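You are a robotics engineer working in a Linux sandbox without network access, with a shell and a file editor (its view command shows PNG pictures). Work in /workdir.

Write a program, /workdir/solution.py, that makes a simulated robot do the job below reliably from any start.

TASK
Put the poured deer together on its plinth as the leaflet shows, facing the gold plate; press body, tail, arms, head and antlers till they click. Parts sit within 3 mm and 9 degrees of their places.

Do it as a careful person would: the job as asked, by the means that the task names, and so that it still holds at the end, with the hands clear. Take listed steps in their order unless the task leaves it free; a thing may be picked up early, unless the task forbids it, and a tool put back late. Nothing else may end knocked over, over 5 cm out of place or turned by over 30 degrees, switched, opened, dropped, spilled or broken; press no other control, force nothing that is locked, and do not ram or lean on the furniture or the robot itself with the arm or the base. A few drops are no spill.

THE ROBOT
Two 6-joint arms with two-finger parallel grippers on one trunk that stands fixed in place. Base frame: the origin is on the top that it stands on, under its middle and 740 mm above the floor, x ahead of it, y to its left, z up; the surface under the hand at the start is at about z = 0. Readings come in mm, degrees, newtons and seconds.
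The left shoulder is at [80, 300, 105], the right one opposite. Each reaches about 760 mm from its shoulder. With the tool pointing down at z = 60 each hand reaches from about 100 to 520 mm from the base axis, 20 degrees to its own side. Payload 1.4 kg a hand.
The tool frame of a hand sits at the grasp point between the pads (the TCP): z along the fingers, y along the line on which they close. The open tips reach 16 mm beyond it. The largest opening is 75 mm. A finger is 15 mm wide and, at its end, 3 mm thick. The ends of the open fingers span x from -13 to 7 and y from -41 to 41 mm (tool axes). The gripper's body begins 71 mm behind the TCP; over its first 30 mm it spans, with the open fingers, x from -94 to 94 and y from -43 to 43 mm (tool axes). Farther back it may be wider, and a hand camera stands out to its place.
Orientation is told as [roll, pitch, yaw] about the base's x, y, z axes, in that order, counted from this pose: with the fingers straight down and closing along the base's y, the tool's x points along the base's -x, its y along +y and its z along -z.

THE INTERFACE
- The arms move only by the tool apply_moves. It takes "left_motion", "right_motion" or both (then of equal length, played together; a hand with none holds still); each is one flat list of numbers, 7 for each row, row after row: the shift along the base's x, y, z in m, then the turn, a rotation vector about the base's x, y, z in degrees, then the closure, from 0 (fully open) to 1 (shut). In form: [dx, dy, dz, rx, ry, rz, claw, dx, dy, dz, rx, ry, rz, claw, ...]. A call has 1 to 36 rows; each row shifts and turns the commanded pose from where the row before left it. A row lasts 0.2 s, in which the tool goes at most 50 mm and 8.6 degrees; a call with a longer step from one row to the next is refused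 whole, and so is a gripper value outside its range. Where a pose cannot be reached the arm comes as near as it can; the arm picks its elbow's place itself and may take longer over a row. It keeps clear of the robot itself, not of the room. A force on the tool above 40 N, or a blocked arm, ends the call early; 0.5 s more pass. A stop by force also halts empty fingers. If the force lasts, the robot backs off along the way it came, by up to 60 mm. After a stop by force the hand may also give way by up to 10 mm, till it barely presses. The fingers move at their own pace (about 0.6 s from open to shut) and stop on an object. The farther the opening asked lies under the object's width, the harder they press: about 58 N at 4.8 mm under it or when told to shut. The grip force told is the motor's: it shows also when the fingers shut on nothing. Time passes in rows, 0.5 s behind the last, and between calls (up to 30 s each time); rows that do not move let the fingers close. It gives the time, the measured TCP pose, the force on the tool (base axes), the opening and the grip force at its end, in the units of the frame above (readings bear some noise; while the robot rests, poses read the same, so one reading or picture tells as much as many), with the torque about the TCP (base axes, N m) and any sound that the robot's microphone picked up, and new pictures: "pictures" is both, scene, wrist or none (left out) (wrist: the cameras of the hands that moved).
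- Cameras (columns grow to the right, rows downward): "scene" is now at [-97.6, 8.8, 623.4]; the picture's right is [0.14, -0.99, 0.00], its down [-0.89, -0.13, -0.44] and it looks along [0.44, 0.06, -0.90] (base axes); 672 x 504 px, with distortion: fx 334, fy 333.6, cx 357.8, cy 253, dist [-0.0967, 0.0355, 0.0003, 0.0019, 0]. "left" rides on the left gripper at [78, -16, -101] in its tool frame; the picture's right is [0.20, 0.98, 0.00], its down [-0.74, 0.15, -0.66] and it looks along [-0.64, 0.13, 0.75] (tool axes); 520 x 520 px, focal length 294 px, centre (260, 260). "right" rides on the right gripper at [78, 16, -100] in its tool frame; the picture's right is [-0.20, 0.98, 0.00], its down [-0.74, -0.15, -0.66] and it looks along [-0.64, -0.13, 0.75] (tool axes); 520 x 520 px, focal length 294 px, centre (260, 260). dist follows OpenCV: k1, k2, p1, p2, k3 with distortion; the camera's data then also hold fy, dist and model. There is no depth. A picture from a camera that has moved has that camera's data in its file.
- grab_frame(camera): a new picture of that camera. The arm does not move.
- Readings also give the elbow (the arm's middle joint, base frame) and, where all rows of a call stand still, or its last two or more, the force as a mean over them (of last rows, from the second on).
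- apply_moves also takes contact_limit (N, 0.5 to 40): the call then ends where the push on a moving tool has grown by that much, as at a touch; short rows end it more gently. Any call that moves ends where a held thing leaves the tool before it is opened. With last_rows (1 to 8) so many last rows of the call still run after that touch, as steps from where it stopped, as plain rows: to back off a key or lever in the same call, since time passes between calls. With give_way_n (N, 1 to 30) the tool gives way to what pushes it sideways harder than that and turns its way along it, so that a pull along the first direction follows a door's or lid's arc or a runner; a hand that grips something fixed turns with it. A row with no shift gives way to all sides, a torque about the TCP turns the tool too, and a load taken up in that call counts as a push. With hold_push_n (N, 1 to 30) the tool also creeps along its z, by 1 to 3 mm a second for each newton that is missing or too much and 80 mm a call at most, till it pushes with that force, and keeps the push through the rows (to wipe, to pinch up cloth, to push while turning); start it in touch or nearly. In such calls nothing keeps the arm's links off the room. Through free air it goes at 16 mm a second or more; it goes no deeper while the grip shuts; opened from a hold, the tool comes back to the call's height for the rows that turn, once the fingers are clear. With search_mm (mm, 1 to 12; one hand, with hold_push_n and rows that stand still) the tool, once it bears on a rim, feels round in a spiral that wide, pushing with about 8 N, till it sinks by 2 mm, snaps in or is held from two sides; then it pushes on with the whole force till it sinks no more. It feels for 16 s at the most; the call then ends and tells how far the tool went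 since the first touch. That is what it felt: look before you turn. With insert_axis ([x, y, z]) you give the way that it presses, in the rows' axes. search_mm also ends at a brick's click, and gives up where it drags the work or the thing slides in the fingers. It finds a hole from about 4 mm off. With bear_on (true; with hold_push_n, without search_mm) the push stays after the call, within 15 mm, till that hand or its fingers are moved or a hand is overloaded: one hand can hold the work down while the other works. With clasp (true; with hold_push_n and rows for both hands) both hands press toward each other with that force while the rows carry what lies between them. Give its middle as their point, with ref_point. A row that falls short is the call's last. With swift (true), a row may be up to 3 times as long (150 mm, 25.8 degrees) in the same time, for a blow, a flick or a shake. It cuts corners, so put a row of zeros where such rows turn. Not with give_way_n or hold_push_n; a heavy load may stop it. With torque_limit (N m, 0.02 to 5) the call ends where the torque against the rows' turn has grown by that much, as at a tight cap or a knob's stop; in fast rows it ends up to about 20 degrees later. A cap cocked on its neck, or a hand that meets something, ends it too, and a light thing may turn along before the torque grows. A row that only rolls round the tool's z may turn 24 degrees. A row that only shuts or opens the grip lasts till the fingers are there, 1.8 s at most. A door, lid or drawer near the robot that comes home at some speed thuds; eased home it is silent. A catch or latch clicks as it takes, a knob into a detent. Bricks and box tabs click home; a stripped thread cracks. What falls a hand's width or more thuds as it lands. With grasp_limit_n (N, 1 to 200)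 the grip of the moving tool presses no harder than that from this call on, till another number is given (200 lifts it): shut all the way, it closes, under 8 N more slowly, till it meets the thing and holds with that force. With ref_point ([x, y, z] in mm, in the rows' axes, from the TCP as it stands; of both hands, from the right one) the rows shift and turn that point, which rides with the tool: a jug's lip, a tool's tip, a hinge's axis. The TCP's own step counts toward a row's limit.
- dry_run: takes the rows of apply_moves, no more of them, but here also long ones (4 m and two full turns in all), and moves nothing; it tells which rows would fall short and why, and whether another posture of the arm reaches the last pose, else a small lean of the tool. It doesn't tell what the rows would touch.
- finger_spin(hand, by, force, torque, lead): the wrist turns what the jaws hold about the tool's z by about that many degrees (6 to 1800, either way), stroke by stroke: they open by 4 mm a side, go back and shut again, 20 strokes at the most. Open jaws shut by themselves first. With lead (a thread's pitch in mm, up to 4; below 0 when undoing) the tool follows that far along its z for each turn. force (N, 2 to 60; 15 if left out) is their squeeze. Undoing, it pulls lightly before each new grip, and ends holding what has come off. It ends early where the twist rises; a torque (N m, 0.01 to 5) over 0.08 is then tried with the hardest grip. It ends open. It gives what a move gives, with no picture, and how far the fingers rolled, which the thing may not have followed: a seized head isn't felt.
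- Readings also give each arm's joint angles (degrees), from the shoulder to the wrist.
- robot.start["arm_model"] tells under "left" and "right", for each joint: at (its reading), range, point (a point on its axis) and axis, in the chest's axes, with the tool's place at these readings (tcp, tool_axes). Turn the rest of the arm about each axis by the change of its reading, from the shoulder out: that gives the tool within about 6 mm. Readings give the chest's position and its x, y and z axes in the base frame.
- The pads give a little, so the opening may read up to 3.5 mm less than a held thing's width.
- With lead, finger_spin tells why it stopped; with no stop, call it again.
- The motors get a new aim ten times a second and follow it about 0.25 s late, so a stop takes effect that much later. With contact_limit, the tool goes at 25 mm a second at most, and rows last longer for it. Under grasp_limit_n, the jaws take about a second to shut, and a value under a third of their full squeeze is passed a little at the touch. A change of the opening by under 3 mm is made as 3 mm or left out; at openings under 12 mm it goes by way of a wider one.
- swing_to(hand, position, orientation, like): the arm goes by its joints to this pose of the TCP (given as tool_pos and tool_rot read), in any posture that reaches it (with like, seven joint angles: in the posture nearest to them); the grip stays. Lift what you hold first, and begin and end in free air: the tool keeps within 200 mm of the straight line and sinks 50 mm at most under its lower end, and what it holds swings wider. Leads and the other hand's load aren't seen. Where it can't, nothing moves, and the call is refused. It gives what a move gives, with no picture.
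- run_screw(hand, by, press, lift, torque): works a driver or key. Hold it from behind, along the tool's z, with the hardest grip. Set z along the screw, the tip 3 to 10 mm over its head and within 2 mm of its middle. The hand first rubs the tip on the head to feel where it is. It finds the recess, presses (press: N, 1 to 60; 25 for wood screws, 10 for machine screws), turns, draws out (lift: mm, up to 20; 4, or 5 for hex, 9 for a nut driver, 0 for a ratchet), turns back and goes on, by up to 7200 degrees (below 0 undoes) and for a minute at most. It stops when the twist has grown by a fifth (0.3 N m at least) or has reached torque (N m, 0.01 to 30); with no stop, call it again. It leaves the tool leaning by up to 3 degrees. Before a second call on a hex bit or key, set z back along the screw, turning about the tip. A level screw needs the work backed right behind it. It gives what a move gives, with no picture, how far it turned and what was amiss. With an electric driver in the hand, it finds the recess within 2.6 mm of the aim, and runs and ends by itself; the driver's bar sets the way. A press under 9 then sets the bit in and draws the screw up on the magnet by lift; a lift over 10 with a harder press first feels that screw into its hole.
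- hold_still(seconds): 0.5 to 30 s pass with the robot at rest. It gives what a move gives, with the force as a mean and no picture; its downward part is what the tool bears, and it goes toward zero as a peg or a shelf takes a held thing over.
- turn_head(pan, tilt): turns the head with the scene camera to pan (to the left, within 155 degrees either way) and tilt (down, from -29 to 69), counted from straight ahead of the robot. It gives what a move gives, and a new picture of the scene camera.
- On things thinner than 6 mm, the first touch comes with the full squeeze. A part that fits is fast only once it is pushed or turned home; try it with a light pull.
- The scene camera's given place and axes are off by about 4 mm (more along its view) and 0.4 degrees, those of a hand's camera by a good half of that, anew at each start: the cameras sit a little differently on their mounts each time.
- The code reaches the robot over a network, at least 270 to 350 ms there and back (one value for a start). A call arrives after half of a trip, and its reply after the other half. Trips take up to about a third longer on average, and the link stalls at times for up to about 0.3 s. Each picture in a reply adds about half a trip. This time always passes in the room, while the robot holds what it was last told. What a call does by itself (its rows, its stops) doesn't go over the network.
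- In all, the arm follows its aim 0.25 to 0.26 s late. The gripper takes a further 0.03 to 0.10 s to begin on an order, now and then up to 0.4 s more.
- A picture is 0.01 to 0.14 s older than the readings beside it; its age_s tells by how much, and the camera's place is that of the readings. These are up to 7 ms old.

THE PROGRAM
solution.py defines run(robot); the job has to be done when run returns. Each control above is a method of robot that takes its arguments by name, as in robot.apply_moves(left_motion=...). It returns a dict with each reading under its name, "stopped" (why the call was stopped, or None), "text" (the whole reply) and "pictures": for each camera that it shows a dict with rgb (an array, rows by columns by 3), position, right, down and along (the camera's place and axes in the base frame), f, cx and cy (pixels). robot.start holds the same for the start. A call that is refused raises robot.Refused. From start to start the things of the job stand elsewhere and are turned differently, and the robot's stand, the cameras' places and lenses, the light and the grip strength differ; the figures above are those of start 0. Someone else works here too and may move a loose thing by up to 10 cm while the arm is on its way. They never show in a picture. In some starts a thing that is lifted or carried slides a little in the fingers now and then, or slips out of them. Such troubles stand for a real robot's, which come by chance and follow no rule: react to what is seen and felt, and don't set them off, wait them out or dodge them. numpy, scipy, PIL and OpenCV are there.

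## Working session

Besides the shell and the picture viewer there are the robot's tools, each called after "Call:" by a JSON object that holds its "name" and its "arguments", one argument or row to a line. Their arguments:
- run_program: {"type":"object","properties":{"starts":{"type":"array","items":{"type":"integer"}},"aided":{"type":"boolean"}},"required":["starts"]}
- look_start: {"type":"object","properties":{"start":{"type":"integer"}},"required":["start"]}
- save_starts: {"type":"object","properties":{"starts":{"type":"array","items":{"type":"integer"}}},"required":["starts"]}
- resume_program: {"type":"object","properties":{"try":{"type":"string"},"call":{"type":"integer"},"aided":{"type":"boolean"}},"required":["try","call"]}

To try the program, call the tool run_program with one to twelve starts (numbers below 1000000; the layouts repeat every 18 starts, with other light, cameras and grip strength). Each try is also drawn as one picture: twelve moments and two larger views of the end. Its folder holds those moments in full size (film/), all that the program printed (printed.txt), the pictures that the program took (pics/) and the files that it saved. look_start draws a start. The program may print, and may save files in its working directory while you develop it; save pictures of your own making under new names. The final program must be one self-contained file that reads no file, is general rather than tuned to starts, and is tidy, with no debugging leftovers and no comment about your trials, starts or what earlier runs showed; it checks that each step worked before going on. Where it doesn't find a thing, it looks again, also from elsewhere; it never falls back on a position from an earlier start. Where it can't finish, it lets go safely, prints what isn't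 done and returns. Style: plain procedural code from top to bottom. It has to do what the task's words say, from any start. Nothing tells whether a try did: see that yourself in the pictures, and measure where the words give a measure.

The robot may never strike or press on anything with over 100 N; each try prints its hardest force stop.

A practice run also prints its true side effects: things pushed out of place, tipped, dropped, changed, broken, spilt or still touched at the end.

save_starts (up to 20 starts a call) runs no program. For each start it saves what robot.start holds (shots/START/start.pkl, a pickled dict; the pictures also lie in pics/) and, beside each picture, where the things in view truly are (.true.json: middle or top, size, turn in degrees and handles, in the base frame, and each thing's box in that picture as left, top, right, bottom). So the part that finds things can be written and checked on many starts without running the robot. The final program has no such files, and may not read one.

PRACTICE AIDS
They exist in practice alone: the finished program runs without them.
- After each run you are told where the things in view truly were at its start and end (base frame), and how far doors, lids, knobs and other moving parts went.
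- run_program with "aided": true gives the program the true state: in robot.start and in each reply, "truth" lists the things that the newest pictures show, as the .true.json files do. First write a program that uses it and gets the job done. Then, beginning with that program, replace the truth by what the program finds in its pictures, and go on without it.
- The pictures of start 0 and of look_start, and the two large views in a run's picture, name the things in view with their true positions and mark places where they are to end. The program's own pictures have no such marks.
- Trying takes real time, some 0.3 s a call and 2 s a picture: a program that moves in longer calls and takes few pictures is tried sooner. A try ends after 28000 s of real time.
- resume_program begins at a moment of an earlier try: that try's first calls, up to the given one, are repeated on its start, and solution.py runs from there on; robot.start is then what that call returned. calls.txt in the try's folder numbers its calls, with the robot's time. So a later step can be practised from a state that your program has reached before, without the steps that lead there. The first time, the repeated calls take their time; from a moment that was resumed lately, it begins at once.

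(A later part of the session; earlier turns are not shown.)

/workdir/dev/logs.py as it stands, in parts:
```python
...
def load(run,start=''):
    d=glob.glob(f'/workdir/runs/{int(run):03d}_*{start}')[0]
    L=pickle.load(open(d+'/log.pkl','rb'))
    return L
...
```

```bash
cd /workdir && cat src/75_looking.py src/80_handling.py; cat dev/debug.py dev/e7.py dev/mk.sh dev/e11.py
```

```text
# ---------------------------------------------------------------- looking

ON_TABLE = ("rack", "plinth", "body", "head", "first leg", "second leg", "collar", "orange arm", "green arm")
IN_RACK = ("gold antler", "blue antler", "tail")
SEEN_WELL, LEAST_MERIT = 0.6, 0.33


@cache
def view_candidates(aside):
    """Turns of a camera, each with a downward ray that passes above the fingers in its picture, and a distance factor."""
    chance, count = np.random.default_rng(0), 60000
    R = Rotation.random(count, random_state=chance).as_matrix()
    spots = np.c_[chance.uniform((-0.55, -0.3), (0.55, 0), (count, 2)) * aside + (0, -0.33), np.ones(count)]
    rays = np.einsum("nij,nj->ni", R, spots / np.linalg.norm(spots, axis=1, keepdims=True))
    down = rays[:, 2] < -0.2
    return R[down], rays[down], chance.uniform(1, 1.8, down.sum())


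def viewing_joints(hand, point, distance, dislike, subjects=(), partner_at=()):
    """Joint angles at which a hand's camera has a free view of the point, from a direction that is little disliked."""
    R, rays, far = view_candidates(len(partner_at) > 0)
    cameras = np.tile(np.eye(4), (len(rays), 1, 1))
    cameras[:, :3, :3], cameras[:, :3, 3] = R, point - rays * distance * far[:, None]
    q = joints_at(hand, cameras @ inverse(hands[hand]["mount"]))
    room, partner = room_at(hand, q), other(hand)
    costs = dislike(rays) + 2.5 * far + np.abs(q - joints_now(hand)).max(1) / 200 - np.minimum(room, 20) / 40
    order = cheapest(np.where(room > 6, costs, np.inf), 2400)
    for some in (order[i:i + 200] for i in range(0, len(order), 200)):
        some = some[free_gaps(hand, q[some], hands[hand]["width"]) > 14]
        if not len(some):
            continue
        balls = padded(arm_balls(hand, q[some], hands[hand]["width"]))
        sight = point - rays[some, None] * np.arange(24, 130, 5)[:, None]
        sight = np.concatenate([sight, np.full(sight.shape[:2] + (1,), 3.0)], -1)
        gaps = gaps_to_things(sight, poses_without(*subjects))
        gaps = np.minimum(gaps, gaps_to_arm(sight, partner, joints_now(partner)[None], hands[partner]["width"]))
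        for angles in partner_at:
            for part, margin in ((balls[:, :2 * len(FINGER_BALLS)], 26), (balls[:, 2 * len(FINGER_BALLS):], 34)):
                gaps = np.minimum(gaps, gaps_to_arm(part, partner, angles[None], hands[partner]["width"] + 2 * FINGER_GAP) - margin)
        if (gaps > 0).any():
            return q[some[np.argmax(gaps > 0)]]
    return None


def from_above(elevation):
    return lambda rays: ((np.degrees(np.arcsin(-rays[:, 2])) - elevation) / 20) ** 2


def hand_views(robot, *cameras):
    """Pictures of the hands' cameras, taken at rest."""
    reply = noted(robot.apply_moves(**{hand + "_motion": row(hand, REST) for hand in cameras}, pictures="wrist"))
    return {hand: {**make_view(reply["pictures"][hand]), "pose": pose_of((hand, "camera"))} for hand in cameras}


def scene_view(robot):
    return make_view(robot.grab_frame(camera="scene")["pictures"]["scene"])


def table_doubt(name, pose, spread):
    upright = pose[2, 2] > 0.99 and kind_of(name) not in PEGGED
    return (spread, spread, 0.05, 0.05, 0.05, 6) if upright else (spread, spread, 1.5, 5, 5, 8)


def find_in(view, name, spread=10):
    """Put a loose thing where the picture's colours best speak for it. Tells whether they do anywhere."""
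    options = [(merit, None, pose) for merit, pose in sightings(view, name, things.get(name, {}).get("fallen", False))]
    if name in IN_RACK and "rack" in things:
        merit, pose = sighting_on_rack(view, name)
        options = [option for option in options if things.get(name, {}).get("fallen")] + [(merit + 0.45, "rack", pose)]
    merit, on, pose = max(options, key=lambda option: option[0], default=(0, None, None))
    if merit < LEAST_MERIT:
        return False
    place_thing(name, on, pose, (0.5, 0.5, 0.3, 2.5, 2.5, 3) if on else table_doubt(name, pose, spread))
    return True


def study(views, reach=330):
    """Update the belief from hand pictures. Gives the share of each thing's outline that was found."""
    eyes = [view["pose"][:3, 3] for view in views.values()]
    names = [name for name, pose in poses_without("leaflet").items() if np.linalg.norm(eyes - pose[:3, 3], axis=1).min() < reach]
    met = take_in(views, names + [hand for hand in views if not held_by(hand)])
    for hand, view in views.items():
        view["pose"] = pose_of((hand, "camera"))
    return {name: share for name, (share, _) in met.items()}


def look(robot, *cameras):
    return study(hand_views(robot, *cameras))


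def nearer_hand(point):
    return "left" if point[1] > 0 else "right"


def aim_camera(robot, point, distance, dislike, subjects=(), hand=None):
    """Bring a free hand's camera to bear on the point. Gives that hand."""
    for each in [hand] if hand else (nearer_hand(point), other(nearer_hand(point))):
        if held_by(each):
            continue
        if not held_by(other(each)):
            park(robot, other(each))
        q = viewing_joints(each, point, distance, dislike, subjects)
        if q is not None:
            travel(robot, each, q)
            return each
    raise Trouble("no camera gets a free view")


def inspect(robot, name):
    """Look closely at where a loose thing is believed to be, until two views agree on how it lies. Tells whether they do."""
    rays = []

    def dislike(options):
        return from_above(55)(options) + sum(4 * np.maximum(options @ ray - 0.6, 0) for ray in rays)

    for _ in range(4):
        before, point = pose_of(name), middle_of(name, pose_of(name))
        hand = aim_camera(robot, point, 220 if name == "rack" else 165, dislike, [name])
        view = hand_views(robot, hand)[hand]
        rays.append(unit(point - view["pose"][:3, 3]))
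        if things[name]["on"] == "rack":
            study({hand: view})
        if not find_in(view, name):
            if len(rays) > 1:
                break
        elif study({hand: view}).get(name, 0) > SEEN_WELL and lie_alike(name, before, pose_of(name)):
            return True
    return False


def lie_alike(name, a, b):
    step = difference(a, b)
    if kind_of(name) == "leg":
        step[3:] = angle_between(a[:3, 2], b[:3, 2])
    if name == "rack":
        step[5] = wrapped(2 * step[5]) / 2
    return np.linalg.norm(step[:3]) < 30 and np.linalg.norm(step[3:]) < 25


def seek(robot, name):
    """Find a loose thing: where it was last seen, then with the head's camera, then with the hands' all over the table."""
    if name in IN_RACK and name not in things and "rack" in things:
        place_thing(name, "rack", post_poses(name)[4], np.ones(6))
    if name in things and inspect(robot, name):
        return
    for hand in HANDS:
        if not held_by(hand):
            park(robot, hand)
    if find_in(scene_view(robot), name) and inspect(robot, name):
        return
    things.pop(name, None)
    for x, y in ((300, 380), (180, 120), (430, 150), (430, -150), (180, -120), (300, -380)):
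        hand = aim_camera(robot, np.array([x, y, 0.0]), 300, from_above(65))
        if find_in(hand_views(robot, hand)[hand], name) and inspect(robot, name):
            return
    raise Trouble(f"the {name} is nowhere to be seen")


def survey(robot):
    """Find all the things, first from afar and then from close by."""
    start_belief(robot.start)
    take_in({hand: make_view(robot.start["pictures"][hand]) for hand in HANDS}, HANDS)
    view = make_view(robot.start["pictures"]["scene"])
    for parked in (False, True):
        place_thing("leaflet", None, sighting_of_leaflet(view)[1], np.zeros(6))
        for name in ON_TABLE + IN_RACK:
            find_in(view, name)
        if not parked:
            for hand in HANDS:
                park(robot, hand)
            things.clear()
            view = scene_view(robot)
    for name in sorted(ON_TABLE + IN_RACK, key=lambda name: (name in IN_RACK, name not in things, name in things and pose_of(name)[1, 3])):
        seek(robot, name)
# ---------------------------------------------------------------- handling parts

GRIP_N = 40
HELD_DOUBT = (1, 0.4, 1, 2, 3, 2)
SEATED_DOUBT = (0.25, 0.25, 0.25, 0.7, 0.7, 1.5)


def expect(seen, *names):
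    for name in names:
        if name is not None and name not in seen:
            raise Trouble(f"the {name} is not where it should be")


def reach_for(robot, hand, name, grasp, width, cameras):
    """Bring the open fingers round a part, steering by pictures."""
    open_in_the_clear(robot, hand, width + 2 * FINGER_GAP)
    for back in (BACK_OFF + 45, BACK_OFF):
        q = joints_at(hand, backed(pose_of(name) @ grasp, back))
        if back == BACK_OFF or room_at(hand, q) > 3 and free_gaps(hand, q[None], hands[hand]["width"])[0] > 8:
            travel(robot, hand, q)
            expect(look(robot, *cameras), name)
    settle(robot, hand, backed(pose_of(name) @ grasp, BACK_OFF), 1.2)
    glide(robot, hand, pose_of(name) @ grasp, 7)
    expect(look(robot, *cameras), name)
    settle(robot, hand, pose_of(name) @ grasp, 0.7)


def grip(robot, hand, name, grasp, width):
    """Shut the fingers on a part."""
    pose = inverse(pose_of(hand)) @ pose_of(name)
    hands[hand]["closure"] = 1.0
    drive(robot, hand, [REST], grasp_limit_n=GRIP_N)
    if not width - 5.5 < hands[hand]["width"] < width + 3:
        raise Trouble(f"the fingers missed the {name}")
    place_thing(name, hand, frame((0, -(pose @ grasp)[1, 3], 0)) @ pose, HELD_DOUBT)
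    things[name]["width"] = width


def pick(robot, name, plan):
    hand = plan["hand"]
    park(robot, other(hand))
    reach_for(robot, hand, name, plan["grasp"], plan["width"], [hand])
    grip(robot, hand, name, plan["grasp"], plan["width"])
    glide(robot, hand, raised(pose_of(hand), LIFT + 2), 5)
    look(robot, hand)


def let_go(robot, hand, width):
    """Open the fingers a little and draw them back until they are clear."""
    set_opening(robot, hand, width + 2 * FINGER_GAP)
    backs = np.arange(4, 80, 4)
    q = joints_at(hand, np.array([backed(pose_of(hand), back) for back in backs]))
    gaps = np.where(room_at(hand, q) > 1, free_gaps(hand, q, hands[hand]["width"]), -np.inf)
    possible = np.minimum.accumulate(np.where(backs > BACK_OFF, gaps, np.inf)) > 1
    best = np.argmax(np.where(possible & (backs >= BACK_OFF), np.minimum(gaps, 13), -np.inf))
    glide(robot, hand, backed(pose_of(hand), max(backs[best], BACK_OFF)), 7)


def hand_over(robot, name, plan):
    giver, taker = plan["hand"], plan["to"]
    park(robot, taker)
    travel(robot, giver, joints_at(giver, plan["pose"] @ plan["grasp"]))
    add_doubt(name, np.multiply(HELD_DOUBT, 0.5))
    reach_for(robot, taker, name, plan["hold"], plan["span"], HANDS)
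    grip(robot, taker, name, plan["hold"], plan["span"])
    let_go(robot, giver, plan["width"])
    expect(look(robot, *HANDS), name)


def post_watcher(robot, hand, point, subjects, poses):
    """Bring the other hand's camera to watch the point from the side while the hand works through the poses."""
    own = (poses[0] @ hands[hand]["mount"])[:3, 3]

    def dislike(rays):
        return from_above(22)(rays) + 2 * (rays @ unit(point - own)) ** 2 + 2 * (rays @ poses[0][:3, 1]) ** 2

    q = viewing_joints(other(hand), point, 150, dislike, subjects, [joints_at(hand, T) for T in poses])
    if q is None:
        return [hand]
    travel(robot, other(hand), q)
    return list(HANDS)


def put(robot, name, plan):
    hand, on, pose = plan["hand"], plan["to"], plan["pose"]
    final = on == PLACES[name][0]
    mouth = MOUTH[kind_of(name)] if on else 0

    def goal(height):
        return raised(pose_of(on) @ pose, height) @ inverse(things[name]["pose"])

    park(robot, other(hand))
    travel(robot, hand, joints_at(hand, goal(mouth + 7)))
    add_doubt(name, np.multiply(HELD_DOUBT, 0.5))
    expect(look(robot, hand), name, on)
    cameras = [hand]
    if on:
        point = (pose_of(on) @ pose)[:3, 3] + (mouth + 3) * UP
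        cameras = post_watcher(robot, hand, point, [name, on], [*map(goal, np.linspace(mouth + 7, 0, 3)), backed(goal(0), BACK_OFF)])
    def height():
        return (pose_of(hand) - goal(0))[2, 3]

    level = mouth
    for attempt in range(6):
        for _ in range(3):
            settle(robot, hand, goal(level + 3), 0.6)
            expect(look(robot, *cameras), name)
            if np.linalg.norm(difference(goal(level + 3), pose_of(hand))[:2]) < 1:
                break
        trace("above", hand, goal(0))
        for target in [*np.arange(level - 5, 4, -12), -1]:
            reply = drive(robot, hand, steps_along(hand, straight_line(hand, goal(target), 1.5)), contact_limit=5)
            trace("down", hand, goal(0))
            if reply["stopped"] or height() > target + 3:
                break
        level = height()
        if level < min(mouth - 3, 5) or level < 2:
            break
    else:
        raise Trouble(f"the {name} does not go in")
    if final and kind_of(name) not in ("leg", "collar"):
        for force in (8, 14, 20, 25, 30):
            reply = drive(robot, hand, [REST] * 5, hold_push_n=force, insert_axis=[0, 0, -1])
            trace(f"pressed {force}", hand, goal(0))
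            if "heard" in reply["text"]:
                break
        drive(robot, hand, [REST] * 5, hold_push_n=1, insert_axis=[0, 0, -1])
        trace("rest", hand, goal(0))
    add_doubt(name, HELD_DOUBT)
    if on:
        add_doubt("plinth" if final else on, (1.5, 1.5, 0, 0, 0, 1.5))
    look(robot, *cameras)
    trace("seen", hand, goal(0))
    place_thing(name, on, inverse(pose_of(on)) @ pose_of(name), (1, 1, 1.5, 3, 3, 3))
    let_go(robot, hand, plan["width"])
    if on:
        add_doubt("plinth" if final else on, (1.5, 1.5, 0, 0, 0, 1.5))
    expect(look(robot, *cameras), name)
    say("left", name, difference(things[name]["pose"], pose))
    if final:
        place_thing(name, on, pose if kind_of(name) == "leg" else PLACES[name][1], SEATED_DOUBT)
    elif on is None:
        place_thing(name, on, standing(*pose_of(name)[:2, 3], 0, heading(pose_of(name)[:3, 0])), table_doubt(name, pose, 2))


def bring(robot, name):
    for _ in range(8):
        plan = plan_carry(name, [])
        if plan is None:
            raise Trouble(f"no way to bring the {name}")
        say("plan", name, plan["hand"], "to", plan["to"], round(plan["cost"], 1))
        if things[name]["on"] not in HANDS:
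            pick(robot, name, plan)
        elif plan["to"] in HANDS:
            hand_over(robot, name, plan)
        else:
            put(robot, name, plan)
            if plan["to"] == PLACES[name][0]:
                return
# ---- development hooks
import pickle as _pickle, time as _time, copy as _copy
np.set_printoptions(precision=1, suppress=True, linewidth=200)
DBG={'calls':0,'truth':[], 'log':[], 'reply':None,'t0':_time.time()}
def say(*a): print(f"[{DBG['calls']}]",*a)
class _Spy:
    def __init__(s,robot): s._r=robot; s.start=robot.start; s.Refused=robot.Refused
    def __getattr__(s,k):
        f=getattr(s._r,k)
        def g(**kw):
            r=f(**kw); DBG['calls']+=1; DBG['reply']=r
            DBG.setdefault('moves',[]).append((DBG['calls'],k,kw,{a:b for a,b in r.items() if a not in ('pictures',)}))
            if r.get('truth'): DBG['truth']=r['truth']
            for c,p in (r.get('pictures') or {}).items(): DBG.setdefault('pics',{})[c]=(DBG['calls'],p)
            extra=[l for l in r['text'].split('\n') if not l.startswith(('truth','The true','picture','left_','right_','time_s','chest','head pan','left joints','right joints')) and l.strip()]
            if k!='grab_frame' and (extra or r.get('stopped')) : say('  ~',' | '.join(extra)[:200])
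            return r
        return g
def snapshot(): return _copy.deepcopy((things,hands,belief))
def restore(s):
    for a,b in zip((things,hands,belief),_copy.deepcopy(s)): a.clear(); a.update(b)
_study=study
def short(n): return n if n in HANDS else ''.join(w[:2] for w in n.split()) if ' ' in n else n[:4]
def study(views,*a,**k):
    before=snapshot(); t=_time.process_time(); met=_study(views,*a,**k)
    DBG['log'].append({'call':DBG['calls'],'pics':{h:DBG['pics'][h] for h in views},'before':before,'after':snapshot(),'truth':DBG['truth'],'met':met})
    say('look',''.join(h[0] for h in views),' '.join(f'{short(n)}:{100*s:.0f}' for n,s in met.items()))
    return met
def dump():
    for e in DBG['log']:
        e['pics']={h:(c,{k:(cv2.imencode('.png',v)[1] if k=='rgb' else v) for k,v in p.items()}) for h,(c,p) in e['pics'].items()}
    _pickle.dump(DBG['log'],open('log.pkl','wb'))
    _pickle.dump(DBG['moves'],open('moves.pkl','wb'))
    say('real time',int(_time.time()-DBG['t0']),'cpu',int(_time.process_time()))
def trace(tag,hand,T):
    r=DBG['reply']; say(tag,difference(pose_of(hand),T),'F',r.get(hand+'_force'),'w',r.get(hand+'_grip_width'))
import sys as _sys
_out=open('out.txt','w')
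def say(*a): print(f"[{DBG['calls']}]",*a,file=_out,flush=True)
def run(robot):
    robot=_Spy(robot)
    try:
        survey(robot)
        for name in PLACES: bring(robot,name)
    except Trouble as t: say('TROUBLE',t)
    finally: dump()
#!/bin/bash
cd /workdir; cat src/*.py dev/debug.py dev/$1.py > solution.py; python -m py_compile solution.py && wc -l solution.py
def run(robot):
    robot=_Spy(robot)
    try:
        survey(robot)
        name='plinth'; G,W,D=grasps_of(name); P=pose_of(name); F=P.copy(); F=frame((30,70,0))@P@standing(0,0,0,-45)
        best=None
        for h in HANDS:
            c=stance_costs(h,name,[P,F],G,W,LIFT).sum(0)+D
            if best is None or c.min()<best[0]: best=(c.min(),h,c.argmin())
        say(best); h=best[1]; plan={'hand':h,'grasp':G[best[2]],'width':W[best[2]]}
        pick(robot,name,plan); say('held',difference(pose_of(name),P),DBG['reply'][h+'_force'])
        glide(robot,h,raised(F,6)@inverse(things[name]['pose']),10); look(robot,h); say('moved',difference(pose_of(name),F))
        drive(robot,h,steps_along(h,straight_line(h,raised(F,-2)@inverse(things[name]['pose']),1.5)),contact_limit=5)
        look(robot,h); say('down',difference(pose_of(name),F)); place_thing(name,None,F,table_doubt(name,F,3))
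        let_go(robot,h,plan['width']); look(robot,h); say('left',difference(pose_of(name),F)); park(robot,h)
    except Trouble as t: say('TROUBLE',t)
    finally: dump()
```

```bash
cd /workdir && cat dev/e10.py dev/e9.py; cat dev/show.py dev/logs.py dev/base.py dev/stats.py dev/why.py; ls runs | tail -20; cat runs/017*/out.txt | tail -60 | cut -c1-200
```

```text
def run(robot):
    start_belief(robot.start); hand='left'
    rng=np.random.default_rng(int(robot.start['left_tool_pos'][2]*10)); out=[]; t0=_time.time()
    q0=joints_for(hand,hands[hand]['read'])
    while len(out)<400 and _time.time()-t0<420:
        q=rng.uniform((-10,-60,115,-60,30,-112),(70,40,174,86,150,112))
        T=tool_at(hand,q)
        if not 0<T[2,3]<230 or T[2,2]>-0.3 or np.hypot(*(T[:2,3]-(60,300)))<90 or (T[:2,3]-(60,300))@(np.cos(np.radians(q[0])),-np.sin(np.radians(q[0])))<0: continue
        mid=q.copy(); mid[2]-=30; mid[1]+=8
        Q=np.vstack([np.linspace(q0,mid,7)[1:],np.linspace(mid,q,13)[1:],q+np.linspace(0,1,7)[1:,None]*(q-mid)/2])
        Q=Q[Q[:,2]<174]
        P=[hands[hand]['read'],*tool_at(hand,Q)]
        try: r=robot.dry_run(**motion(hand,[difference(b,a) for a,b in zip(P,P[1:])]))
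        except robot.Refused as e: say('refused',str(e)[:100]); continue
        out.append((Q,r['text']))
        if len(out)<4: say(q,r['text'][:900])
    _pickle.dump(out,open('probe.pkl','wb')); say(len(out))
STIFF=np.array([80,80,80,10,10,10.])
def torques(hand,q,local,F):
    p=apply(tool_at(hand,q),local)
    return np.array([(apply(tool_at(hand,q+0.01*e),local)-p)@F/0.01 for e in np.eye(6)])*np.degrees(1)/1000
def run(robot):
    robot=_Spy(robot)
    try:
        start_belief(robot.start)
        hand='right'; tip=np.array([0,0,16.])
        set_opening(robot,hand,0)
        for R,Fs,hold in ((tool_axes(0,0),(12,20,26,32,37),0),(tool_axes(0,28),(12,20,24,28,32),0), (about(0,-25)@tool_axes(0,10),(12,20,24,28,32),0), (tool_axes(0,42),(15,19,21,23),0),(tool_axes(0,42),(15,),1)):
            R=about(2,-23)@R; T=frame(np.array([410,-450,0.])-R@tip,R)
            glide(robot,hand,raised(T,30),20)
            r=drive(robot,hand,steps_along(hand,straight_line(hand,raised(T,-15),2)),contact_limit=5)
            q=joints_for(hand,hands[hand]['read']); T0=hands[hand]['read']; off=np.zeros(6)
            def rep(F):
                qn=joints_for(hand,hands[hand]['read']); d=difference(tool_at(hand,q+off),hands[hand]['read'])
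                say(F,'off-dq',np.round(off-(qn-q),1).tolist(),'mm,deg',round(np.linalg.norm(d[:3])),round(np.linalg.norm(d[3:])),'F',r[hand+'_force'],'tip',apply(hands[hand]['read'],tip)-apply(T0,tip),difference(hands[hand]['read'],T0)[3:])
            for F in (*Fs,0):
                if F==0 and hold:
                    for H in (20,25,30,15):
                        r=drive(robot,hand,[REST]*5,hold_push_n=H,insert_axis=[0,0,-1]); rep(-H)
                    if r['stopped']: break
                new=np.degrees(torques(hand,q,tip,-F*UP)/STIFF)
                P=tool_at(hand,q+np.linspace(off,new,9 if F==0 else 5)); off=new
                r=drive(robot,hand,[difference(b,a) for a,b in zip(P,P[1:])]); rep(F)
                if r['stopped']: break
            glide(robot,hand,raised(pose_of(hand),50),20)
    except Trouble as t: say('TROUBLE',t)
    finally: dump()
# usage: show.py run start thing half call[:hand]...
exec(open('/workdir/dev/logs.py').read())
L=load(sys.argv[1],'start'+sys.argv[2]); name=sys.argv[3].replace('_',' '); half=float(sys.argv[4]); ims=[]
for a in sys.argv[5:]:
    raw=a.endswith('r'); before=a.endswith('b'); c=int(a.rstrip('rb')); e=[e for e in L if e['call']==c][-1]
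    for h in e['pics']:
        restore(e['after']); centre=None if name=='-' else middle_of(name,pose_of(name))
        ims.append(overlay(e,h,'before' if before else 'after',centre,half,400 if len(sys.argv)>7 else 520,not raw))
tiles(ims,min(len(ims),3 if len(ims)!=4 else 2))
exec(open('/workdir/dev/base.py').read())
import copy
def load(run,start=''):
    d=glob.glob(f'/workdir/runs/{int(run):03d}_*{start}')[0]
    L=pickle.load(open(d+'/log.pkl','rb'))
    return L
def restore(s):
    for a,b in zip((things,hands,belief),copy.deepcopy(s)): a.clear(); a.update(b)
def pic(e,h):
    p=dict(e['pics'][h][1]); p['rgb']=cv2.imdecode(p['rgb'],1); return p
def overlay(e,h,which='after',centre=None,half=60,size=520,draw=True):
    restore(e[which]); p=pic(e,h); v=make_view(p)
    im=p['rgb'][:,:,::-1].copy(); x0=y0=0; sc=size/520
    if centre is not None:
        c=apply(inverse(pose_of((h,'camera'))),centre); uv=project(v,c); r=int(min(260,half*v['focal'][0]/c[2]))
        x0,y0=np.clip(np.round(uv).astype(int),-100,620)-r; sc=size/(2*r)
        im=cv2.copyMakeBorder(im,400,400,400,400,0)[y0+400:y0+400+2*r,x0+400:x0+400+2*r]
    im=cv2.resize(im,(size,size),interpolation=cv2.INTER_CUBIC)
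    if draw:
        for n,l in seen_outlines(h,v,[n for n in things if n!='leaflet']+list(HANDS)).items():
            for q in l['pixel']: cv2.circle(im,tuple(np.round((q-[x0,y0]+0.5)*sc-0.5).astype(int).tolist()),1 if sc>1.5 else 0,(0,255,255) if n in e['met'] else (0,0,255),-1)
    im=im[::-1,::-1].copy(); cv2.putText(im,f"{e['call']} {h}",(5,15),0,0.5,(255,255,0),1)
    return im
import pickle,sys,json,time,glob,os
for f in sorted(glob.glob('/workdir/src/*.py')): exec(compile(open(f).read(),f,'exec'))
exec(open('/workdir/dev/util.py').read())
np.set_printoptions(precision=2, suppress=True, linewidth=180)
exec(open('/workdir/dev/base.py').read())
for s in map(int,sys.argv[1:]):
    st=pickle.load(open(f'shots/{s}/start.pkl','rb')); start_belief(st)
    for n,(on,T) in truth_all(start_truth(s)).items(): place_thing(n,on,T,np.ones(6))
    line=[]; t0=time.time()
    for n in ('body','first leg','second leg'):
        if n not in things: place_thing(n,None,standing(650,500),np.ones(6))
    c0=assembly_cost(pose_of('plinth')); p=plan_plinth(); head=f'{c0:.0f}'
    if p: head+=f"->{assembly_cost(p['pose']):.0f} {difference(p['pose'],pose_of('plinth'))[[0,1,5]].round()} {int(time.time()-t0)}s"; place_thing('plinth',None,p['pose'],np.ones(6))
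    for name in PLACES:
        if name not in things: place_thing(name,*PLACES[name],np.ones(6)); continue
        txt=''
        for k in range(5):
            p=plan_carry(name,[])
            if p is None: txt+=' FAIL'; break
            ti=lambda P:int(angle_between((P@p['grasp'])[:3,2],-UP))
            if k==0: txt+=f"({p['cost']:.0f})"
            txt+=f" {p['hand'][0].upper()}"+(f"{ti(pose_of(name))}" if things[name]['on'] not in HANDS else '')
            if p['to'] in HANDS:
                place_thing(name,p['to'],inverse(p['hold']),np.ones(6)); things[name]['width']=p['span']; txt+='>'; continue
            done=p['to']==PLACES[name][0]
            txt+=f">{'' if done else (p['to'] or 'table')[0]}{ti(pose_of(p['to'])@p['pose'])}"+('^' if done and p['pose'][2,3]>PLACES[name][1][2,3]+1 else '')
            place_thing(name,p['to'],p['pose'],np.ones(6))
            if done:
                if txt[-1]=='^' and kind_of(name) in CLICKING:
                    p=plan_press(name,[]); txt+=' NOPRESS' if p is None else f" p{p['hand'][0].upper()}{ti(pose_of(name))}({p['cost']:.0f})"
                break
        place_thing(name,*PLACES[name],np.ones(6)); line.append(''.join(w[:2] for w in name.split())+txt)
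    print(s,head,'|'.join(line[2:]),int(time.time()-t0),flush=True)
exec(open('/workdir/dev/base.py').read())
def setup(s,name):
    st=pickle.load(open(f'shots/{s}/start.pkl','rb')); start_belief(st)
    for n,(on,T) in truth_all(start_truth(s)).items(): place_thing(n,on,T,np.ones(6))
    for n in PLACES:
        if n==name: break
        place_thing(n,*PLACES[n],np.ones(6))
def describe(G,cost,k=3):
    out=[]
    for g in cheapest(cost,400):
        key=(tuple(np.round(G[g][:3,2],1)),tuple(np.round(G[g][:3,0],1)))
        if key not in [o[0] for o in out]: out.append((key,f"{cost[g]:.1f} z{G[g][:3,2].round(1)} x{G[g][:3,0].round(1)} p{apply(G[g],(-1,0,9)).round(0)}"))
    return ' ; '.join(o[1] for o in out[:k])
if __name__=='__main__':
  for a in sys.argv[1:]:
    s,name=a.split(':'); name=name.replace('_',' '); setup(int(s),name)
    G,W,D=grasps_of(name); P=pose_of(name); F=pose_of(PLACES[name][0])@PLACES[name][1]
    print('==',a,len(G),'at',P[:3,3].round(0),'up',P[2,:3].round(1),'x',round(heading(P[:3,0])),'final',F[:3,3].round(0),round(heading(F[:3,0])))
    for h in HANDS:
        c=stance_costs(h,name,[P],G,W,LIFT)[0]+D; f=final_costs(h,name,G,W)[1].min(0)+D
        T=F@G; reach=(room_at(h,joints_at(h,T))>3)&(room_at(h,joints_at(h,raised(T,MOUTH[kind_of(name)]+6)))>3)&(T[:,2,2]<0.1)
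        print('  ',h,'start',np.isfinite(c).sum(),describe(G,c,2)); print('       final',np.isfinite(f).sum(),'of',reach.sum(),describe(G,f))
010_start0
011_start0
012_start0
012_start4
013_start0
013_start4
014_start0
014_start4
015_start0
015_start4
015_start5
015_start7
016_start0
016_start18
017_start0
017_start18
018_start18
019_start18
020_start18
021_start18
[3]   ~ stopped in row 22 (left hand): the force on the tool changed by as much as was asked; the commanded pose now lies on the row's line, as far along as the tool got
[4] q [ -4.2   1.  137.5  -1.7  87.1  -3. ] [0.44, 0.08, 0.22] [0.06, -0.02, 0.03]
[5] 6 off-dq [-0.0, 1.6, 1.0, 5.3, 0.1, 0.1] tau [0.02, 2.33, 2.24, 0.85, 0.04, -0.02] F [-0.23, 0.05, 6.9] tip [-1.3  0.1 -1.5] [ 0.1  0.  -0.1]
[6] 12 off-dq [-0.0, 2.9, 2.6, 9.7, 0.3, 0.2] tau [-0.08, 3.98, 3.85, 1.5, 0.12, -0.05] F [-0.26, -0.27, 11.63] tip [-3.4 -0.2 -3.6] [ 0.1  0.7 -0.1]
[7] 18 off-dq [-0.0, 4.5, 3.9, 14.4, 0.3, 0.2] tau [-0.04, 5.82, 6.08, 2.5, 0.11, -0.0] F [1.31, -0.01, 16.52] tip [-5.4  0.2 -5.2] [0.2 1.1 0. ]
[8]   ~ stops so far: 1 | stopped in row 6 (left hand): the arm was blocked (hand on something outside); the commanded pose is now the measured one
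[8] 24 off-dq [-0.1, 5.1, 6.0, 22.1, 0.5, 0.1] tau [-0.04, 6.78, 7.85, 3.42, 0.07, 0.04] F [4.7, 0.22, 18.25] tip [ 7.1  0.6 -0.5] [ 0.3 -1.3 -0. ]
[9]   ~ stops so far: 1
[9] 30 off-dq [0.1, 9.6, 7.5, 19.0, 0.7, 0.1] tau [-0.08, 1.05, 1.86, 0.96, 0.05, -0.02] F [3.06, -0.07, 2.33] tip [-18.8  -0.5  -1.8] [-0.1  3.7  0. ]
[10]   ~ stops so far: 2, the hardest at 40 N | stopped in row 5 (left hand): the force on the tool passed its limit at 40 N (the readings are from after the stop); the commanded pose is now the measu
[10] real time 15 cpu 1
[3]   ~ stopped in row 21 (left hand): the force on the tool changed by as much as was asked; the commanded pose now lies on the row's line, as far along as the tool got
[4] q [ -4.3   1.1 137.3  -1.5  86.9  -3. ] [0.09, 0.42, 0.1] [0.0, -0.02, -0.01]
[5] 6 off-dq [0.1, 1.4, 1.4, 5.0, 0.1, 0.1] tau [-0.16, 2.2, 2.16, 0.88, 0.11, -0.01] F [0.02, -0.4, 6.23] tip [-0.9  0.8 -1.4] [0.1 0.2 0.1]
[6] 12 off-dq [-0.1, 3.0, 2.3, 10.1, 0.1, -0.0] tau [0.12, 4.39, 4.53, 1.83, -0.02, -0.01] F [0.77, 0.26, 12.57] tip [-3.1 -0.4 -3.5] [0.1 0.4 0. ]
[7] 18 off-dq [-0.0, 4.3, 4.1, 14.2, 0.3, 0.1] tau [0.07, 5.91, 6.09, 2.47, 0.03, 0.01] F [1.06, 0.24, 16.83] tip [-5.1  0.1 -5.4] [0.1 1.2 0. ]
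[8]   ~ stops so far: 1 | stopped in row 6 (left hand): the arm was blocked (hand on something outside); the commanded pose is now the measured one
[8] 24 off-dq [-0.1, 5.0, 5.9, 22.3, 0.4, -0.1] tau [0.07, 7.26, 8.45, 3.91, 0.05, 0.04] F [5.18, 0.51, 18.49] tip [ 7.6  1.  -0.5] [ 0.3 -1.5  0.2]
[9]   ~ stops so far: 1
[9] 30 off-dq [-0.1, 9.8, 7.4, 18.8, 0.2, 0.0] tau [0.14, 1.08, 1.88, 1.0, -0.03, -0.0] F [2.95, 0.55, 2.23] tip [-19.6  -0.1  -1.7] [0.3 3.8 0.3]
[10]   ~ stops so far: 2, the hardest at 40 N | stopped in row 5 (left hand): the force on the tool passed its limit at 40 N (the readings are from after the stop); the commanded pose is now the measu
[10] real time 15 cpu 1
```

View /workdir/start0/pics/000_scene.png

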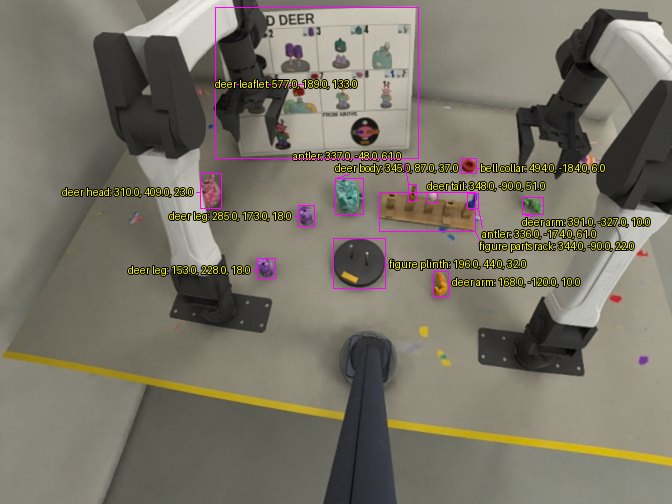

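```bash
cd /workdir && for r in 018 019; do cat runs/${r}*/out.txt | cut -c1-190; done | head -70; cat runs/015_start4/out.txt | grep -v "^\[[0-9]*\] look" | cut -c1-170 | tail -75
```

```text
[2] real time 2 cpu 1
[3]   ~ stopped in row 24 (right hand): the force on the tool changed by as much as was asked; the commanded pose now lies on the row's line, as far along as the tool got
[4] 12 off-dq [0.3, 2.8, 1.7, -2.5, 0.1, 0.1] mm,deg 26 2 F [0.2, -0.5, 12.1] tip [-0.8 -1.5 -2.2] [ 0.2  0.1 -0.2]
[5] 20 off-dq [0.2, 4.7, 2.9, -4.3, -0.0, -0.0] mm,deg 44 3 F [-1.5, -0.3, 18.0] tip [-0.9 -0.8 -3.5] [ 0.2  0.4 -0.2]
[6] 26 off-dq [0.2, 6.4, 3.4, -5.2, 0.1, 0.0] mm,deg 57 5 F [0.6, 0.1, 25.4] tip [-0.8 -0.9 -4.5] [ 0.2  0.1 -0.2]
[7] 32 off-dq [0.2, 7.4, 4.6, -7.1, 0.2, -0.0] mm,deg 69 5 F [-0.7, 0.0, 28.8] tip [-2.2  0.5 -6.6] [ 0.6  0.8 -0.2]
[8] 37 off-dq [0.1, 8.5, 4.6, -7.5, 0.2, -0.1] mm,deg 76 6 F [0.3, -0.6, 32.9] tip [ -3.2   1.1 -11. ] [ 0.7  1.  -0.2]
[9] 0 off-dq [0.3, -0.2, 0.2, -0.4, 0.2, -0.1] mm,deg 1 1 F [-1.1, 1.0, 0.3] tip [-1.3 -0.7 -0.4] [ 0.3  0.3 -0.4]
[12]   ~ stopped in row 19 (right hand): the force on the tool changed by as much as was asked; the commanded pose now lies on the row's line, as far along as the tool got
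[13] 12 off-dq [0.2, 3.0, 2.3, 5.9, -0.1, 0.1] mm,deg 56 11 F [-0.3, -0.5, 10.6] tip [-3.4 -0.6 -3.1] [ 0.1  0.6 -0.2]
[14] 20 off-dq [-0.0, 4.6, 4.5, 9.2, -0.3, 0.1] mm,deg 93 18 F [1.1, -0.1, 18.3] tip [-4.3  1.2 -4.8] [ 0.3  1.4 -0. ]
[15] 24 off-dq [0.1, 5.6, 5.0, 11.2, -0.2, 0.1] mm,deg 108 22 F [1.7, -0.7, 22.3] tip [-6.8  1.  -7.2] [ 0.5  1.8 -0.1]
[16] 28 off-dq [0.1, 6.1, 5.8, 13.4, -0.3, 0.1] mm,deg 123 25 F [2.4, -1.0, 23.8] tip [ -8.3   1.8 -11.4] [ 0.6  2.3 -0.1]
[17] 32 off-dq [0.5, 7.2, 6.4, 15.6, -0.1, 0.2] mm,deg 140 29 F [0.9, -0.8, 26.8] tip [-10.   -0.2 -12.3] [ 0.8  2.3 -0.4]
[18] 0 off-dq [0.3, 0.0, -0.1, 0.1, 0.3, 0.2] mm,deg 1 0 F [-0.1, -0.3, 1.0] tip [-0.3 -1.2  0. ] [ 0.1 -0.2 -0. ]
[21]   ~ stopped in row 22 (right hand): the force on the tool changed by as much as was asked; the commanded pose now lies on the row's line, as far along as the tool got
[22] 12 off-dq [0.0, 2.4, 2.4, -1.5, -4.7, 1.4] mm,deg 35 6 F [0.4, -1.0, 10.2] tip [ 0.3  1.6 -2.5] [0.7 0.5 0.2]
[23] 20 off-dq [0.0, 4.6, 3.2, -1.8, -7.8, 2.4] mm,deg 57 10 F [-0.4, -0.9, 18.3] tip [-0.2  2.4 -4.2] [1.  0.4 0.3]
[24] 24 off-dq [-0.1, 5.5, 3.8, -2.1, -9.5, 3.0] mm,deg 68 12 F [1.9, -0.4, 22.8] tip [ 0.3  3.4 -4.9] [1.1 0.5 0.6]
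[25] 28 off-dq [-0.1, 6.1, 4.7, -2.9, -11.0, 3.3] mm,deg 77 13 F [1.0, -2.2, 25.3] tip [-1.3  4.  -6.7] [1.4 1.1 0.5]
[26] 32 off-dq [0.1, 7.3, 4.9, -2.9, -12.6, 3.8] mm,deg 88 15 F [1.8, -1.8, 28.8] tip [-2.   3.7 -7.6] [1.6 0.9 0.4]
[27] 0 off-dq [0.0, 0.1, 0.0, -0.1, 0.2, 0.4] mm,deg 1 0 F [0.6, -0.5, 0.8] tip [ 0.  -0.1  0.9] [0.1 0.1 0.3]
[30]   ~ stopped in row 17 (right hand): the force on the tool changed by as much as was asked; the commanded pose now lies on the row's line, as far along as the tool got
[31] 15 off-dq [0.3, 3.6, 3.7, 11.7, -0.1, 0.0] mm,deg 96 19 F [1.8, -1.2, 12.7] tip [-4.9 -0.7 -4.7] [ 0.4  1.1 -0.4]
[32] 19 off-dq [0.1, 4.5, 4.5, 14.7, -0.2, -0.0] mm,deg 119 24 F [1.1, -2.2, 16.7] tip [-6.5  1.6 -7.3] [ 0.6  1.7 -0.2]
[33]   ~ stops so far: 1 | stopped in row 4 (right hand): the arm was blocked (hand on something outside); the commanded pose is now the measured one
[33] 21 off-dq [0.1, 5.2, 5.6, 18.6, -0.0, -0.1] mm,deg 147 29 F [0.5, 0.1, 0.4] tip [ 5.  -3.1  3.2] [-0.4 -1.1 -0.2]
[34]   ~ stops so far: 1
[35]   ~ stops so far: 1
[36]   ~ stops so far: 1 | stopped in row 17 (right hand): the force on the tool changed by as much as was asked; the commanded pose now lies on the row's line, as far along as the tool got
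[37]   ~ stops so far: 1
[37] 15 off-dq [0.5, 3.7, 3.6, 11.7, 0.4, 0.7] mm,deg 96 19 F [1.5, -0.1, 14.0] tip [-4.7 -0.4 -4.5] [0.3 1.1 0.4]
[38]   ~ stops so far: 1
[38] -20 off-dq [0.4, 3.6, 3.3, 12.2, 0.4, 0.7] mm,deg 95 19 F [-2.6, 0.9, 19.4] tip [-4.5 -0.2 -5.3] [0.2 0.9 0.4]
[39]   ~ stops so far: 1
[39] -25 off-dq [0.4, 3.1, 2.9, 12.8, 0.6, 0.8] mm,deg 92 19 F [-7.8, 2.7, 25.5] tip [-5.3  0.5 -9.5] [0.4 1.1 0.5]
[40]   ~ stops so far: 1
[40] -30 off-dq [0.4, 3.0, 2.8, 13.0, 0.6, 0.8] mm,deg 91 19 F [-10.8, 4.7, 30.9] tip [ -5.4   0.7 -10.1] [0.4 1.1 0.5]
[41]   ~ stops so far: 1
[41] -15 off-dq [0.5, 3.6, 3.3, 12.2, 0.6, 0.7] mm,deg 95 19 F [-2.6, 1.0, 18.2] tip [-4.5 -0.2 -5.3] [0.3 0.9 0.4]
[42]   ~ stops so far: 1
[42] 0 off-dq [0.3, -0.0, -0.1, 0.3, 0.8, 0.4] mm,deg 0 1 F [-2.9, 1.9, 3.6] tip [ 0.2  0.1 -0.4] [ 0.2 -0.2  0.6]
[43]   ~ stops so far: 1
[43] real time 52 cpu 2
[39] plan first leg left to plinth 0.8
[56] plan first leg left to plinth 0.1
[62] above [-0.2 -0.2 51.4  0.5 -0.2 -0.2] F [-0.9, -0.2, -0.7] w 29.0
[63] down [-0.   0.7 46.2  0.2 -0.5 -0. ] F [-0.3, 0.1, 0.0] w 29.0
[64] down [ 0.2  0.3 34.9 -0.  -0.2  0.1] F [-0.5, 1.0, -0.5] w 29.0
[65] down [-0.2 -0.1 21.3 -0.1  0.1 -0.3] F [0.9, 0.9, 0.2] w 29.0
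[66] down [ 0.5  0.1  8.   0.2  0.2 -0.1] F [-0.5, -0.7, 0.1] w 29.0
[67] down [ 0.1 -0.1  0.   0.1  0.   0.5] F [0.5, 0.0, 1.8] w 29.0
[68] seen [ 0.2 -0.1  0.3 -0.8  0.4  0.4] F [0.8, -0.7, 0.9] w 29.0
[71] left first leg [ 0.4  0.5  0.2  0.4 -0.3  0.2]
[71] plan second leg left to plinth 0.2
[82] plan second leg left to plinth 0.0
[91] above [ 0.   0.4 52.6 -0.3  0.2 -0.1] F [0.0, -0.6, -0.3] w 29.7
[92] down [-0.3  1.  48.5 -0.2 -0.1  0. ] F [1.5, -1.0, -0.6] w 29.7
[102] above [-0.1 -0.2 51.1  0.1  0.   0.1] F [-0.3, -0.7, 0.5] w 29.7
[103] down [ 0.2 -0.4 46.3 -0.  -0.1 -0.1] F [-1.9, -0.6, 0.2] w 29.7
[104] down [-0.  -0.4 33.3 -0.2 -0.3 -0.1] F [-0.7, -0.3, 0.2] w 29.7
[105] down [-0.4 -0.3 16.5 -0.1  0.   0. ] F [-2.0, 1.9, 0.2] w 29.7
[106] down [ 0.5 -0.3  8.5 -0.1  0.2  0. ] F [-0.9, 0.5, 0.7] w 29.7
[107] down [ 0.3 -0.2 -0.  -0.1  0.2  0. ] F [-0.4, -0.9, 2.0] w 29.7
[108] seen [-0.  -0.3  0.   0.4 -0.3 -0.1] F [-0.2, 0.2, 1.4] w 29.7
[111] left second leg [-0.1  0.2 -0.1  0.1 -0.2 -0.6]
[111] plan body left to plinth 0.9
[127] plan body left to plinth 0.8
[136] above [ 0.9 -0.  18.4 -0.   0.6  0.1] F [0.3, -0.4, -0.6] w 17.1
[137] down [-0.  -0.6 12.8 -0.2  0.1  0.2] F [0.3, 0.0, -1.0] w 17.1
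[142] above [-0.  -0.3 15.7  0.  -0.3 -0.3] F [-0.2, -0.1, -0.2] w 17.1
[143] down [-0.2 -0.2  8.9 -0.2  0.  -0.1] F [-0.2, -1.3, 0.1] w 17.1
[144] down [-0.8 -0.8  2.7 -0.2 -0.2  0.1] F [0.5, -1.2, 3.4] w 17.1
[145] pressed 8 [-0.9 -0.7  2.  -0.5 -0.5  0.2] F [0.3, -0.1, 7.1] w 17.1
[146] pressed 14 [-1.8 -0.3  1.4 -1.1 -0.9  0.1] F [0.8, -0.2, 10.3] w 17.1
[147]   ~ heard: snap
[147] pressed 20 [-1.4 -0.8 -0.3 -2.3 -1.6 -0. ] F [0.1, 1.6, 16.4] w 17.1
[148] rest [-0.6 -1.6  0.3 -1.9 -1.1 -0. ] F [-1.0, 1.2, 5.5] w 17.1
[149] seen [-0.2 -1.2  1.3  0.5 -0.3  0. ] F [-0.8, 2.3, 4.6] w 17.1
[152] left body [ 0.3  0.4  1.5 -0.6  0.4  0.1]
[152] plan tail right to body 0.6
[166] plan tail right to body 0.2
[171] above [-0.1  0.1 12.7  0.3 -0.2 -0. ] F [0.4, -0.3, -1.1] w 16.8
[172]   ~ stopped in row 10 (right hand): the force on the tool changed by as much as was asked; the commanded pose now lies on the row's line, as far along as the tool g
[172] down [-0.2 -0.5  2.3 -0.   0.1 -0. ] F [-0.5, -0.6, 0.4] w 16.8
[173] pressed 8 [ 0.  -0.2  0.6  0.4 -0.3 -0. ] F [0.2, -0.6, 4.9] w 16.8
[174] pressed 14 [-0.3 -0.3 -0.5  1.3 -0.6 -0.1] F [0.9, -1.8, 10.3] w 16.8
[175]   ~ heard: snap
[175] pressed 20 [-0.7 -0.5 -2.1  2.  -1.  -0.1] F [0.9, -2.1, 13.7] w 16.8
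[176] rest [-0.6 -0.4 -1.4  1.7 -0.7 -0.2] F [-2.0, -2.9, 6.0] w 16.8
[177] seen [ 0.1 -0.8 -0.2  1.8 -0.6 -0.3] F [-1.1, -2.6, 5.0] w 16.8
[180] left tail [-0.3  0.4 -0.1 -1.6  1.1 -0.5]
[180] plan orange arm right to left 10.1
[191] plan orange arm right to left 8.2
[207] plan orange arm left to body 1.5
[213] above [-0.7 -0.6 12.2 -0.1 -0.5 -0.7] F [0.2, -0.8, -0.4] w 18.2
[214] down [ 0.1  0.2  2.1 -0.5 -0.4 -0.2] F [-0.3, -1.0, 2.9] w 18.2
[215] pressed 8 [-0.   0.2  1.6 -0.7 -0.8 -0.3] F [-1.2, -1.5, 5.7] w 18.2
[216] pressed 14 [-0.7  0.   0.1 -0.7 -1.9 -0.7] F [-3.9, -2.6, 11.5] w 18.2
[217]   ~ heard: snap
[217] pressed 20 [-1.1  0.1 -1.1 -1.1 -2.5 -0.9] F [-5.1, -2.9, 16.2] w 18.2
[218] rest [-0.6 -0.2 -0.7 -0.3 -1.8 -0.9] F [-2.0, -0.4, 5.7] w 18.2
[219] seen [-0.7 -0.2  0.2 -0.3 -2.  -1.6] F [-2.9, 0.2, 7.0] w 18.2
[222] left orange arm [ 0.4  0.3  0.8  0.4  1.1 -0.2]
[222] plan green arm left to right 10.3
[240] plan green arm left to right 8.3
[255] plan green arm right to body 3.8
[274] above [-0.9  0.7 11.4 -0.   0.1  0.2] F [0.4, 0.0, 0.0] w 18.2
[275] down [-0.4  0.5  1.5 -0.  -0.5  0.1] F [1.0, 1.4, -0.6] w 18.2
[276] pressed 8 [ 0.6 -0.2 -1.5  0.7 -1.   0.1] F [-0.6, -0.4, 3.8] w 18.2
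[277] pressed 14 [ 0.2 -0.4 -2.7  1.7 -1.8  0.2] F [-2.7, -2.4, 9.5] w 18.2
[278] pressed 20 [ 4.2  3.3 -3.   3.6 -3.7  0.1] F [-4.7, -4.9, 12.9] w 18.2
[279] pressed 25 [28.9 28.4 -5.  10.2 -9.9 -1.3] F [1.0, -0.8, 10.7] w 16.8
[280] pressed 30 [ 38.9  41.1 -10.9  14.3 -12.7  -1.6] F [0.4, -1.7, 14.0] w 16.8
[281] rest [ 36.5  37.8  -9.7  13.1 -11.3  -1.4] F [1.1, 0.5, 9.3] w 16.4
[282] seen [ 36.3  37.5  -9.7  13.  -11.4  -1.4] F [0.6, -0.5, 9.6] w 16.4
[285] TROUBLE the green arm is not where it should be
[285] real time 830 cpu 153
```

```bash
cd /workdir && python - <<'E'
import pickle
M=pickle.load(open('runs/015_start4/moves.pkl','rb'))
for c,k,kw,r in M:
    if c==147: print([x for x in r if x!='truth']); print(r['text'][:900])
import glob,collections
C=collections.Counter()
for f in glob.glob('runs/*/moves.pkl'):
    for c,k,kw,r in pickle.load(open(f,'rb')):
        for l in r['text'].split('\n'):
            if l.startswith('heard'): C[l]+=1
        if r.get('stopped'): C[str(r['stopped'])[:90].split(':')[-1]]+=1
print(C)
E
cat dev/ed.py dev/util.py | head -70
```

```text
['stopped', 'text', 'time_s', 'left_tool_pos', 'left_tool_rot', 'left_force', 'left_mean force', 'left_torque', 'left_grip_width', 'left_grip_force', 'left_joint angles', 'left_elbow', 'right_tool_pos', 'right_tool_rot', 'right_force', 'right_mean force', 'right_torque', 'right_grip_width', 'right_grip_force', 'right_joint angles', 'right_elbow', "left joints allow a turn about the tool's z of", 'chest position', 'chest axes', 'head pan, tilt', 'heard']
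time_s: 377.1
left_tool_pos: [294.6, 68.2, 117.6]
left_tool_rot: [-2.7, 2.0, 62.6]
left_force: [0.1, 1.6, 16.4]
left_mean force: [0.9, 2.16, 15.13]
left_torque: [0.44, 0.37, -0.13]
left_grip_width: 17.1
left_grip_force: 34.4
left_joint angles: [36.3, 7.6, 0.0, 98.6, 70.8, 88.5, 99.1]
left_elbow: [104.1, 267.0, 367.1]
right_tool_pos: [349.0, -10.6, 79.7]
right_tool_rot: [53.9, -14.0, 5.4]
right_force: [0.7, 0.3, 0.5]
right_mean force: [0.1, -0.13, 0.12]
right_torque: [-0.01, -0.01, -0.01]
right_grip_width: 74.9
right_grip_force: 0.1
right_joint angles: [26.2, 15.1, 0.0, 115.7, 12.8, 45.1, 29.0]
right_elbow: [140.1, -261.0, 360.0]
left joints allow a turn about the tool's z of: [230.0, -10.0]
chest position: [0.1, 0.0, 105.1]
chest axes: [[1.0, 0.0, 0.0001], [0.0, 1.0, 0.0], [-0.0001, 0.0, 1.0]]
head pan, tilt: [-2.3, 57.1]
heard: snap
Counter({' the force on the tool changed by as much as was asked; the ': 8, 'heard: snap': 7, ' the force on the tool changed by as much as was asked; the': 6, ' the force on the tool changed by as much as was asked; the c': 4, ' the arm was blocked (hand on something outside); the command': 2, ' the force on the tool passed its limit at 40 N (the readings': 2, ' the arm was blocked (hand on something outside); the comman': 1})
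def sub(p,a,b):
    p='/workdir/'+p; s=open(p).read(); assert a in s,(p,a); open(p,'w').write(s.replace(a,b))
def between(p,a,b,new):
    p='/workdir/'+p; s=open(p).read(); i=s.index(a); j=s.index(b,i) if b else len(s); open(p,'w').write(s[:i]+new+s[j:])
np.set_printoptions(precision=2, suppress=True, linewidth=180)
def tiles(ims,cols,out='/workdir/view/a.png'):
    ims=list(ims)
    while len(ims)%cols: ims.append(ims[0]*0)
    cv2.imwrite(out,np.vstack([np.hstack(ims[i:i+cols]) for i in range(0,len(ims),cols)]))
def crop_overlay(view,rgb,things,centre_cam,half_mm,size=390,label='',gamma=1):
    uv=project(view,np.array(centre_cam)); half=int(min(250,half_mm*view['focal'][0]/centre_cam[2]))
    x,y=np.clip(np.round(uv).astype(int),-100,700); sc=size/(2*half)
    if gamma!=1: rgb=(255*(rgb/255.)**gamma).astype(np.uint8)
    im=cv2.copyMakeBorder(rgb[:,:,::-1],400,400,400,400,0)[y-half+400:y+half+400,x-half+400:x+half+400]
    im=cv2.resize(im,(size,size),interpolation=cv2.INTER_CUBIC)
    l=outlines(view,things,2) if things else None
    if l is not None:
        for p in l['pixel']: cv2.circle(im,tuple(np.round((p-[x-half,y-half]+0.5)*sc-0.5).astype(int).tolist()),1 if sc>1.5 else 0,(0,255,255),-1)
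    if view['dist'] is None: im=im[::-1,::-1].copy()
    cv2.putText(im,label,(5,15),0,0.5,(255,255,0),1)
    return im
def truth_poses(T):
    """poses of upright things from a truth list"""
    out={}
    def cen(t,off=(0,0),z=0,dyaw=0): return standing(*t['centre'][:2],z,t['yaw']+dyaw)@frame((-off[0],-off[1],0))
    rack=[t for t in T if 'rack' in t['name']]
    for t in T:
        n=t['name']
        if 'plinth' in n: out['plinth']=cen(t)
        elif 'leg' in n: out['leg2' if 'leg1' in out else 'leg1']=cen(t)
        elif 'collar' in n: out['collar']=cen(t,(0,-4.7))
        elif 'body' in n: out['body']=cen(t,(0,5))
        elif 'head' in n: out['head']=cen(t,(0,-4.3))
        elif 'rack' in n: out['rack']=cen(t)
    return out
def start_truth(s):
    th=[]
    for c in ['scene','left','right']:
        for x in json.load(open(f'/workdir/shots/{s}/pics/000_{c}.true.json'))['things']:
            if not any(x['centre']==y['centre'] for y in th): th.append(x)
    return th
ARM_REST={'orange arm':(np.array([[0.2,0.15,0.97,416.41],[0.96,0.16,-0.22,59.48],[-0.18,0.98,-0.11,11.46],[0,0,0,1]]),standing(408,73,0,78)),
 'green arm':(np.array([[0.05,0.05,-1,247.67],[0.99,-0.1,0.05,-172.5],[-0.1,-0.99,-0.05,10.42],[0,0,0,1]]),standing(260,-161,0,-92))}
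def truth_all(T):
    P=truth_poses(T); out={k:(None,v) for k,v in P.items() if not k.startswith('leg')}
    for a,b in (('leg1','first leg'),('leg2','second leg')):
        if a in P: out[b]=(None,P[a])
    for t in T:
        if 'leaflet' in t['name']: out['leaflet']=(None,standing(*t['centre'][:2],0,t['yaw']))
        if t['name']=='deer arm':
            n='orange arm' if t['tilt']==97 else 'green arm'; A,B=ARM_REST[n]; A=frame(A[:3,3],Rotation.from_matrix(A[:3,:3]).as_matrix())
            out[n]=(None,standing(*t['centre'][:2],0,t['yaw'])@inverse(B)@A)
    out['tail']=('rack',standing(0,0,44)); out['gold antler']=('rack',standing(-42,0,44,-90)); out['blue antler']=('rack',standing(84,0,44,-90))
    return out
```

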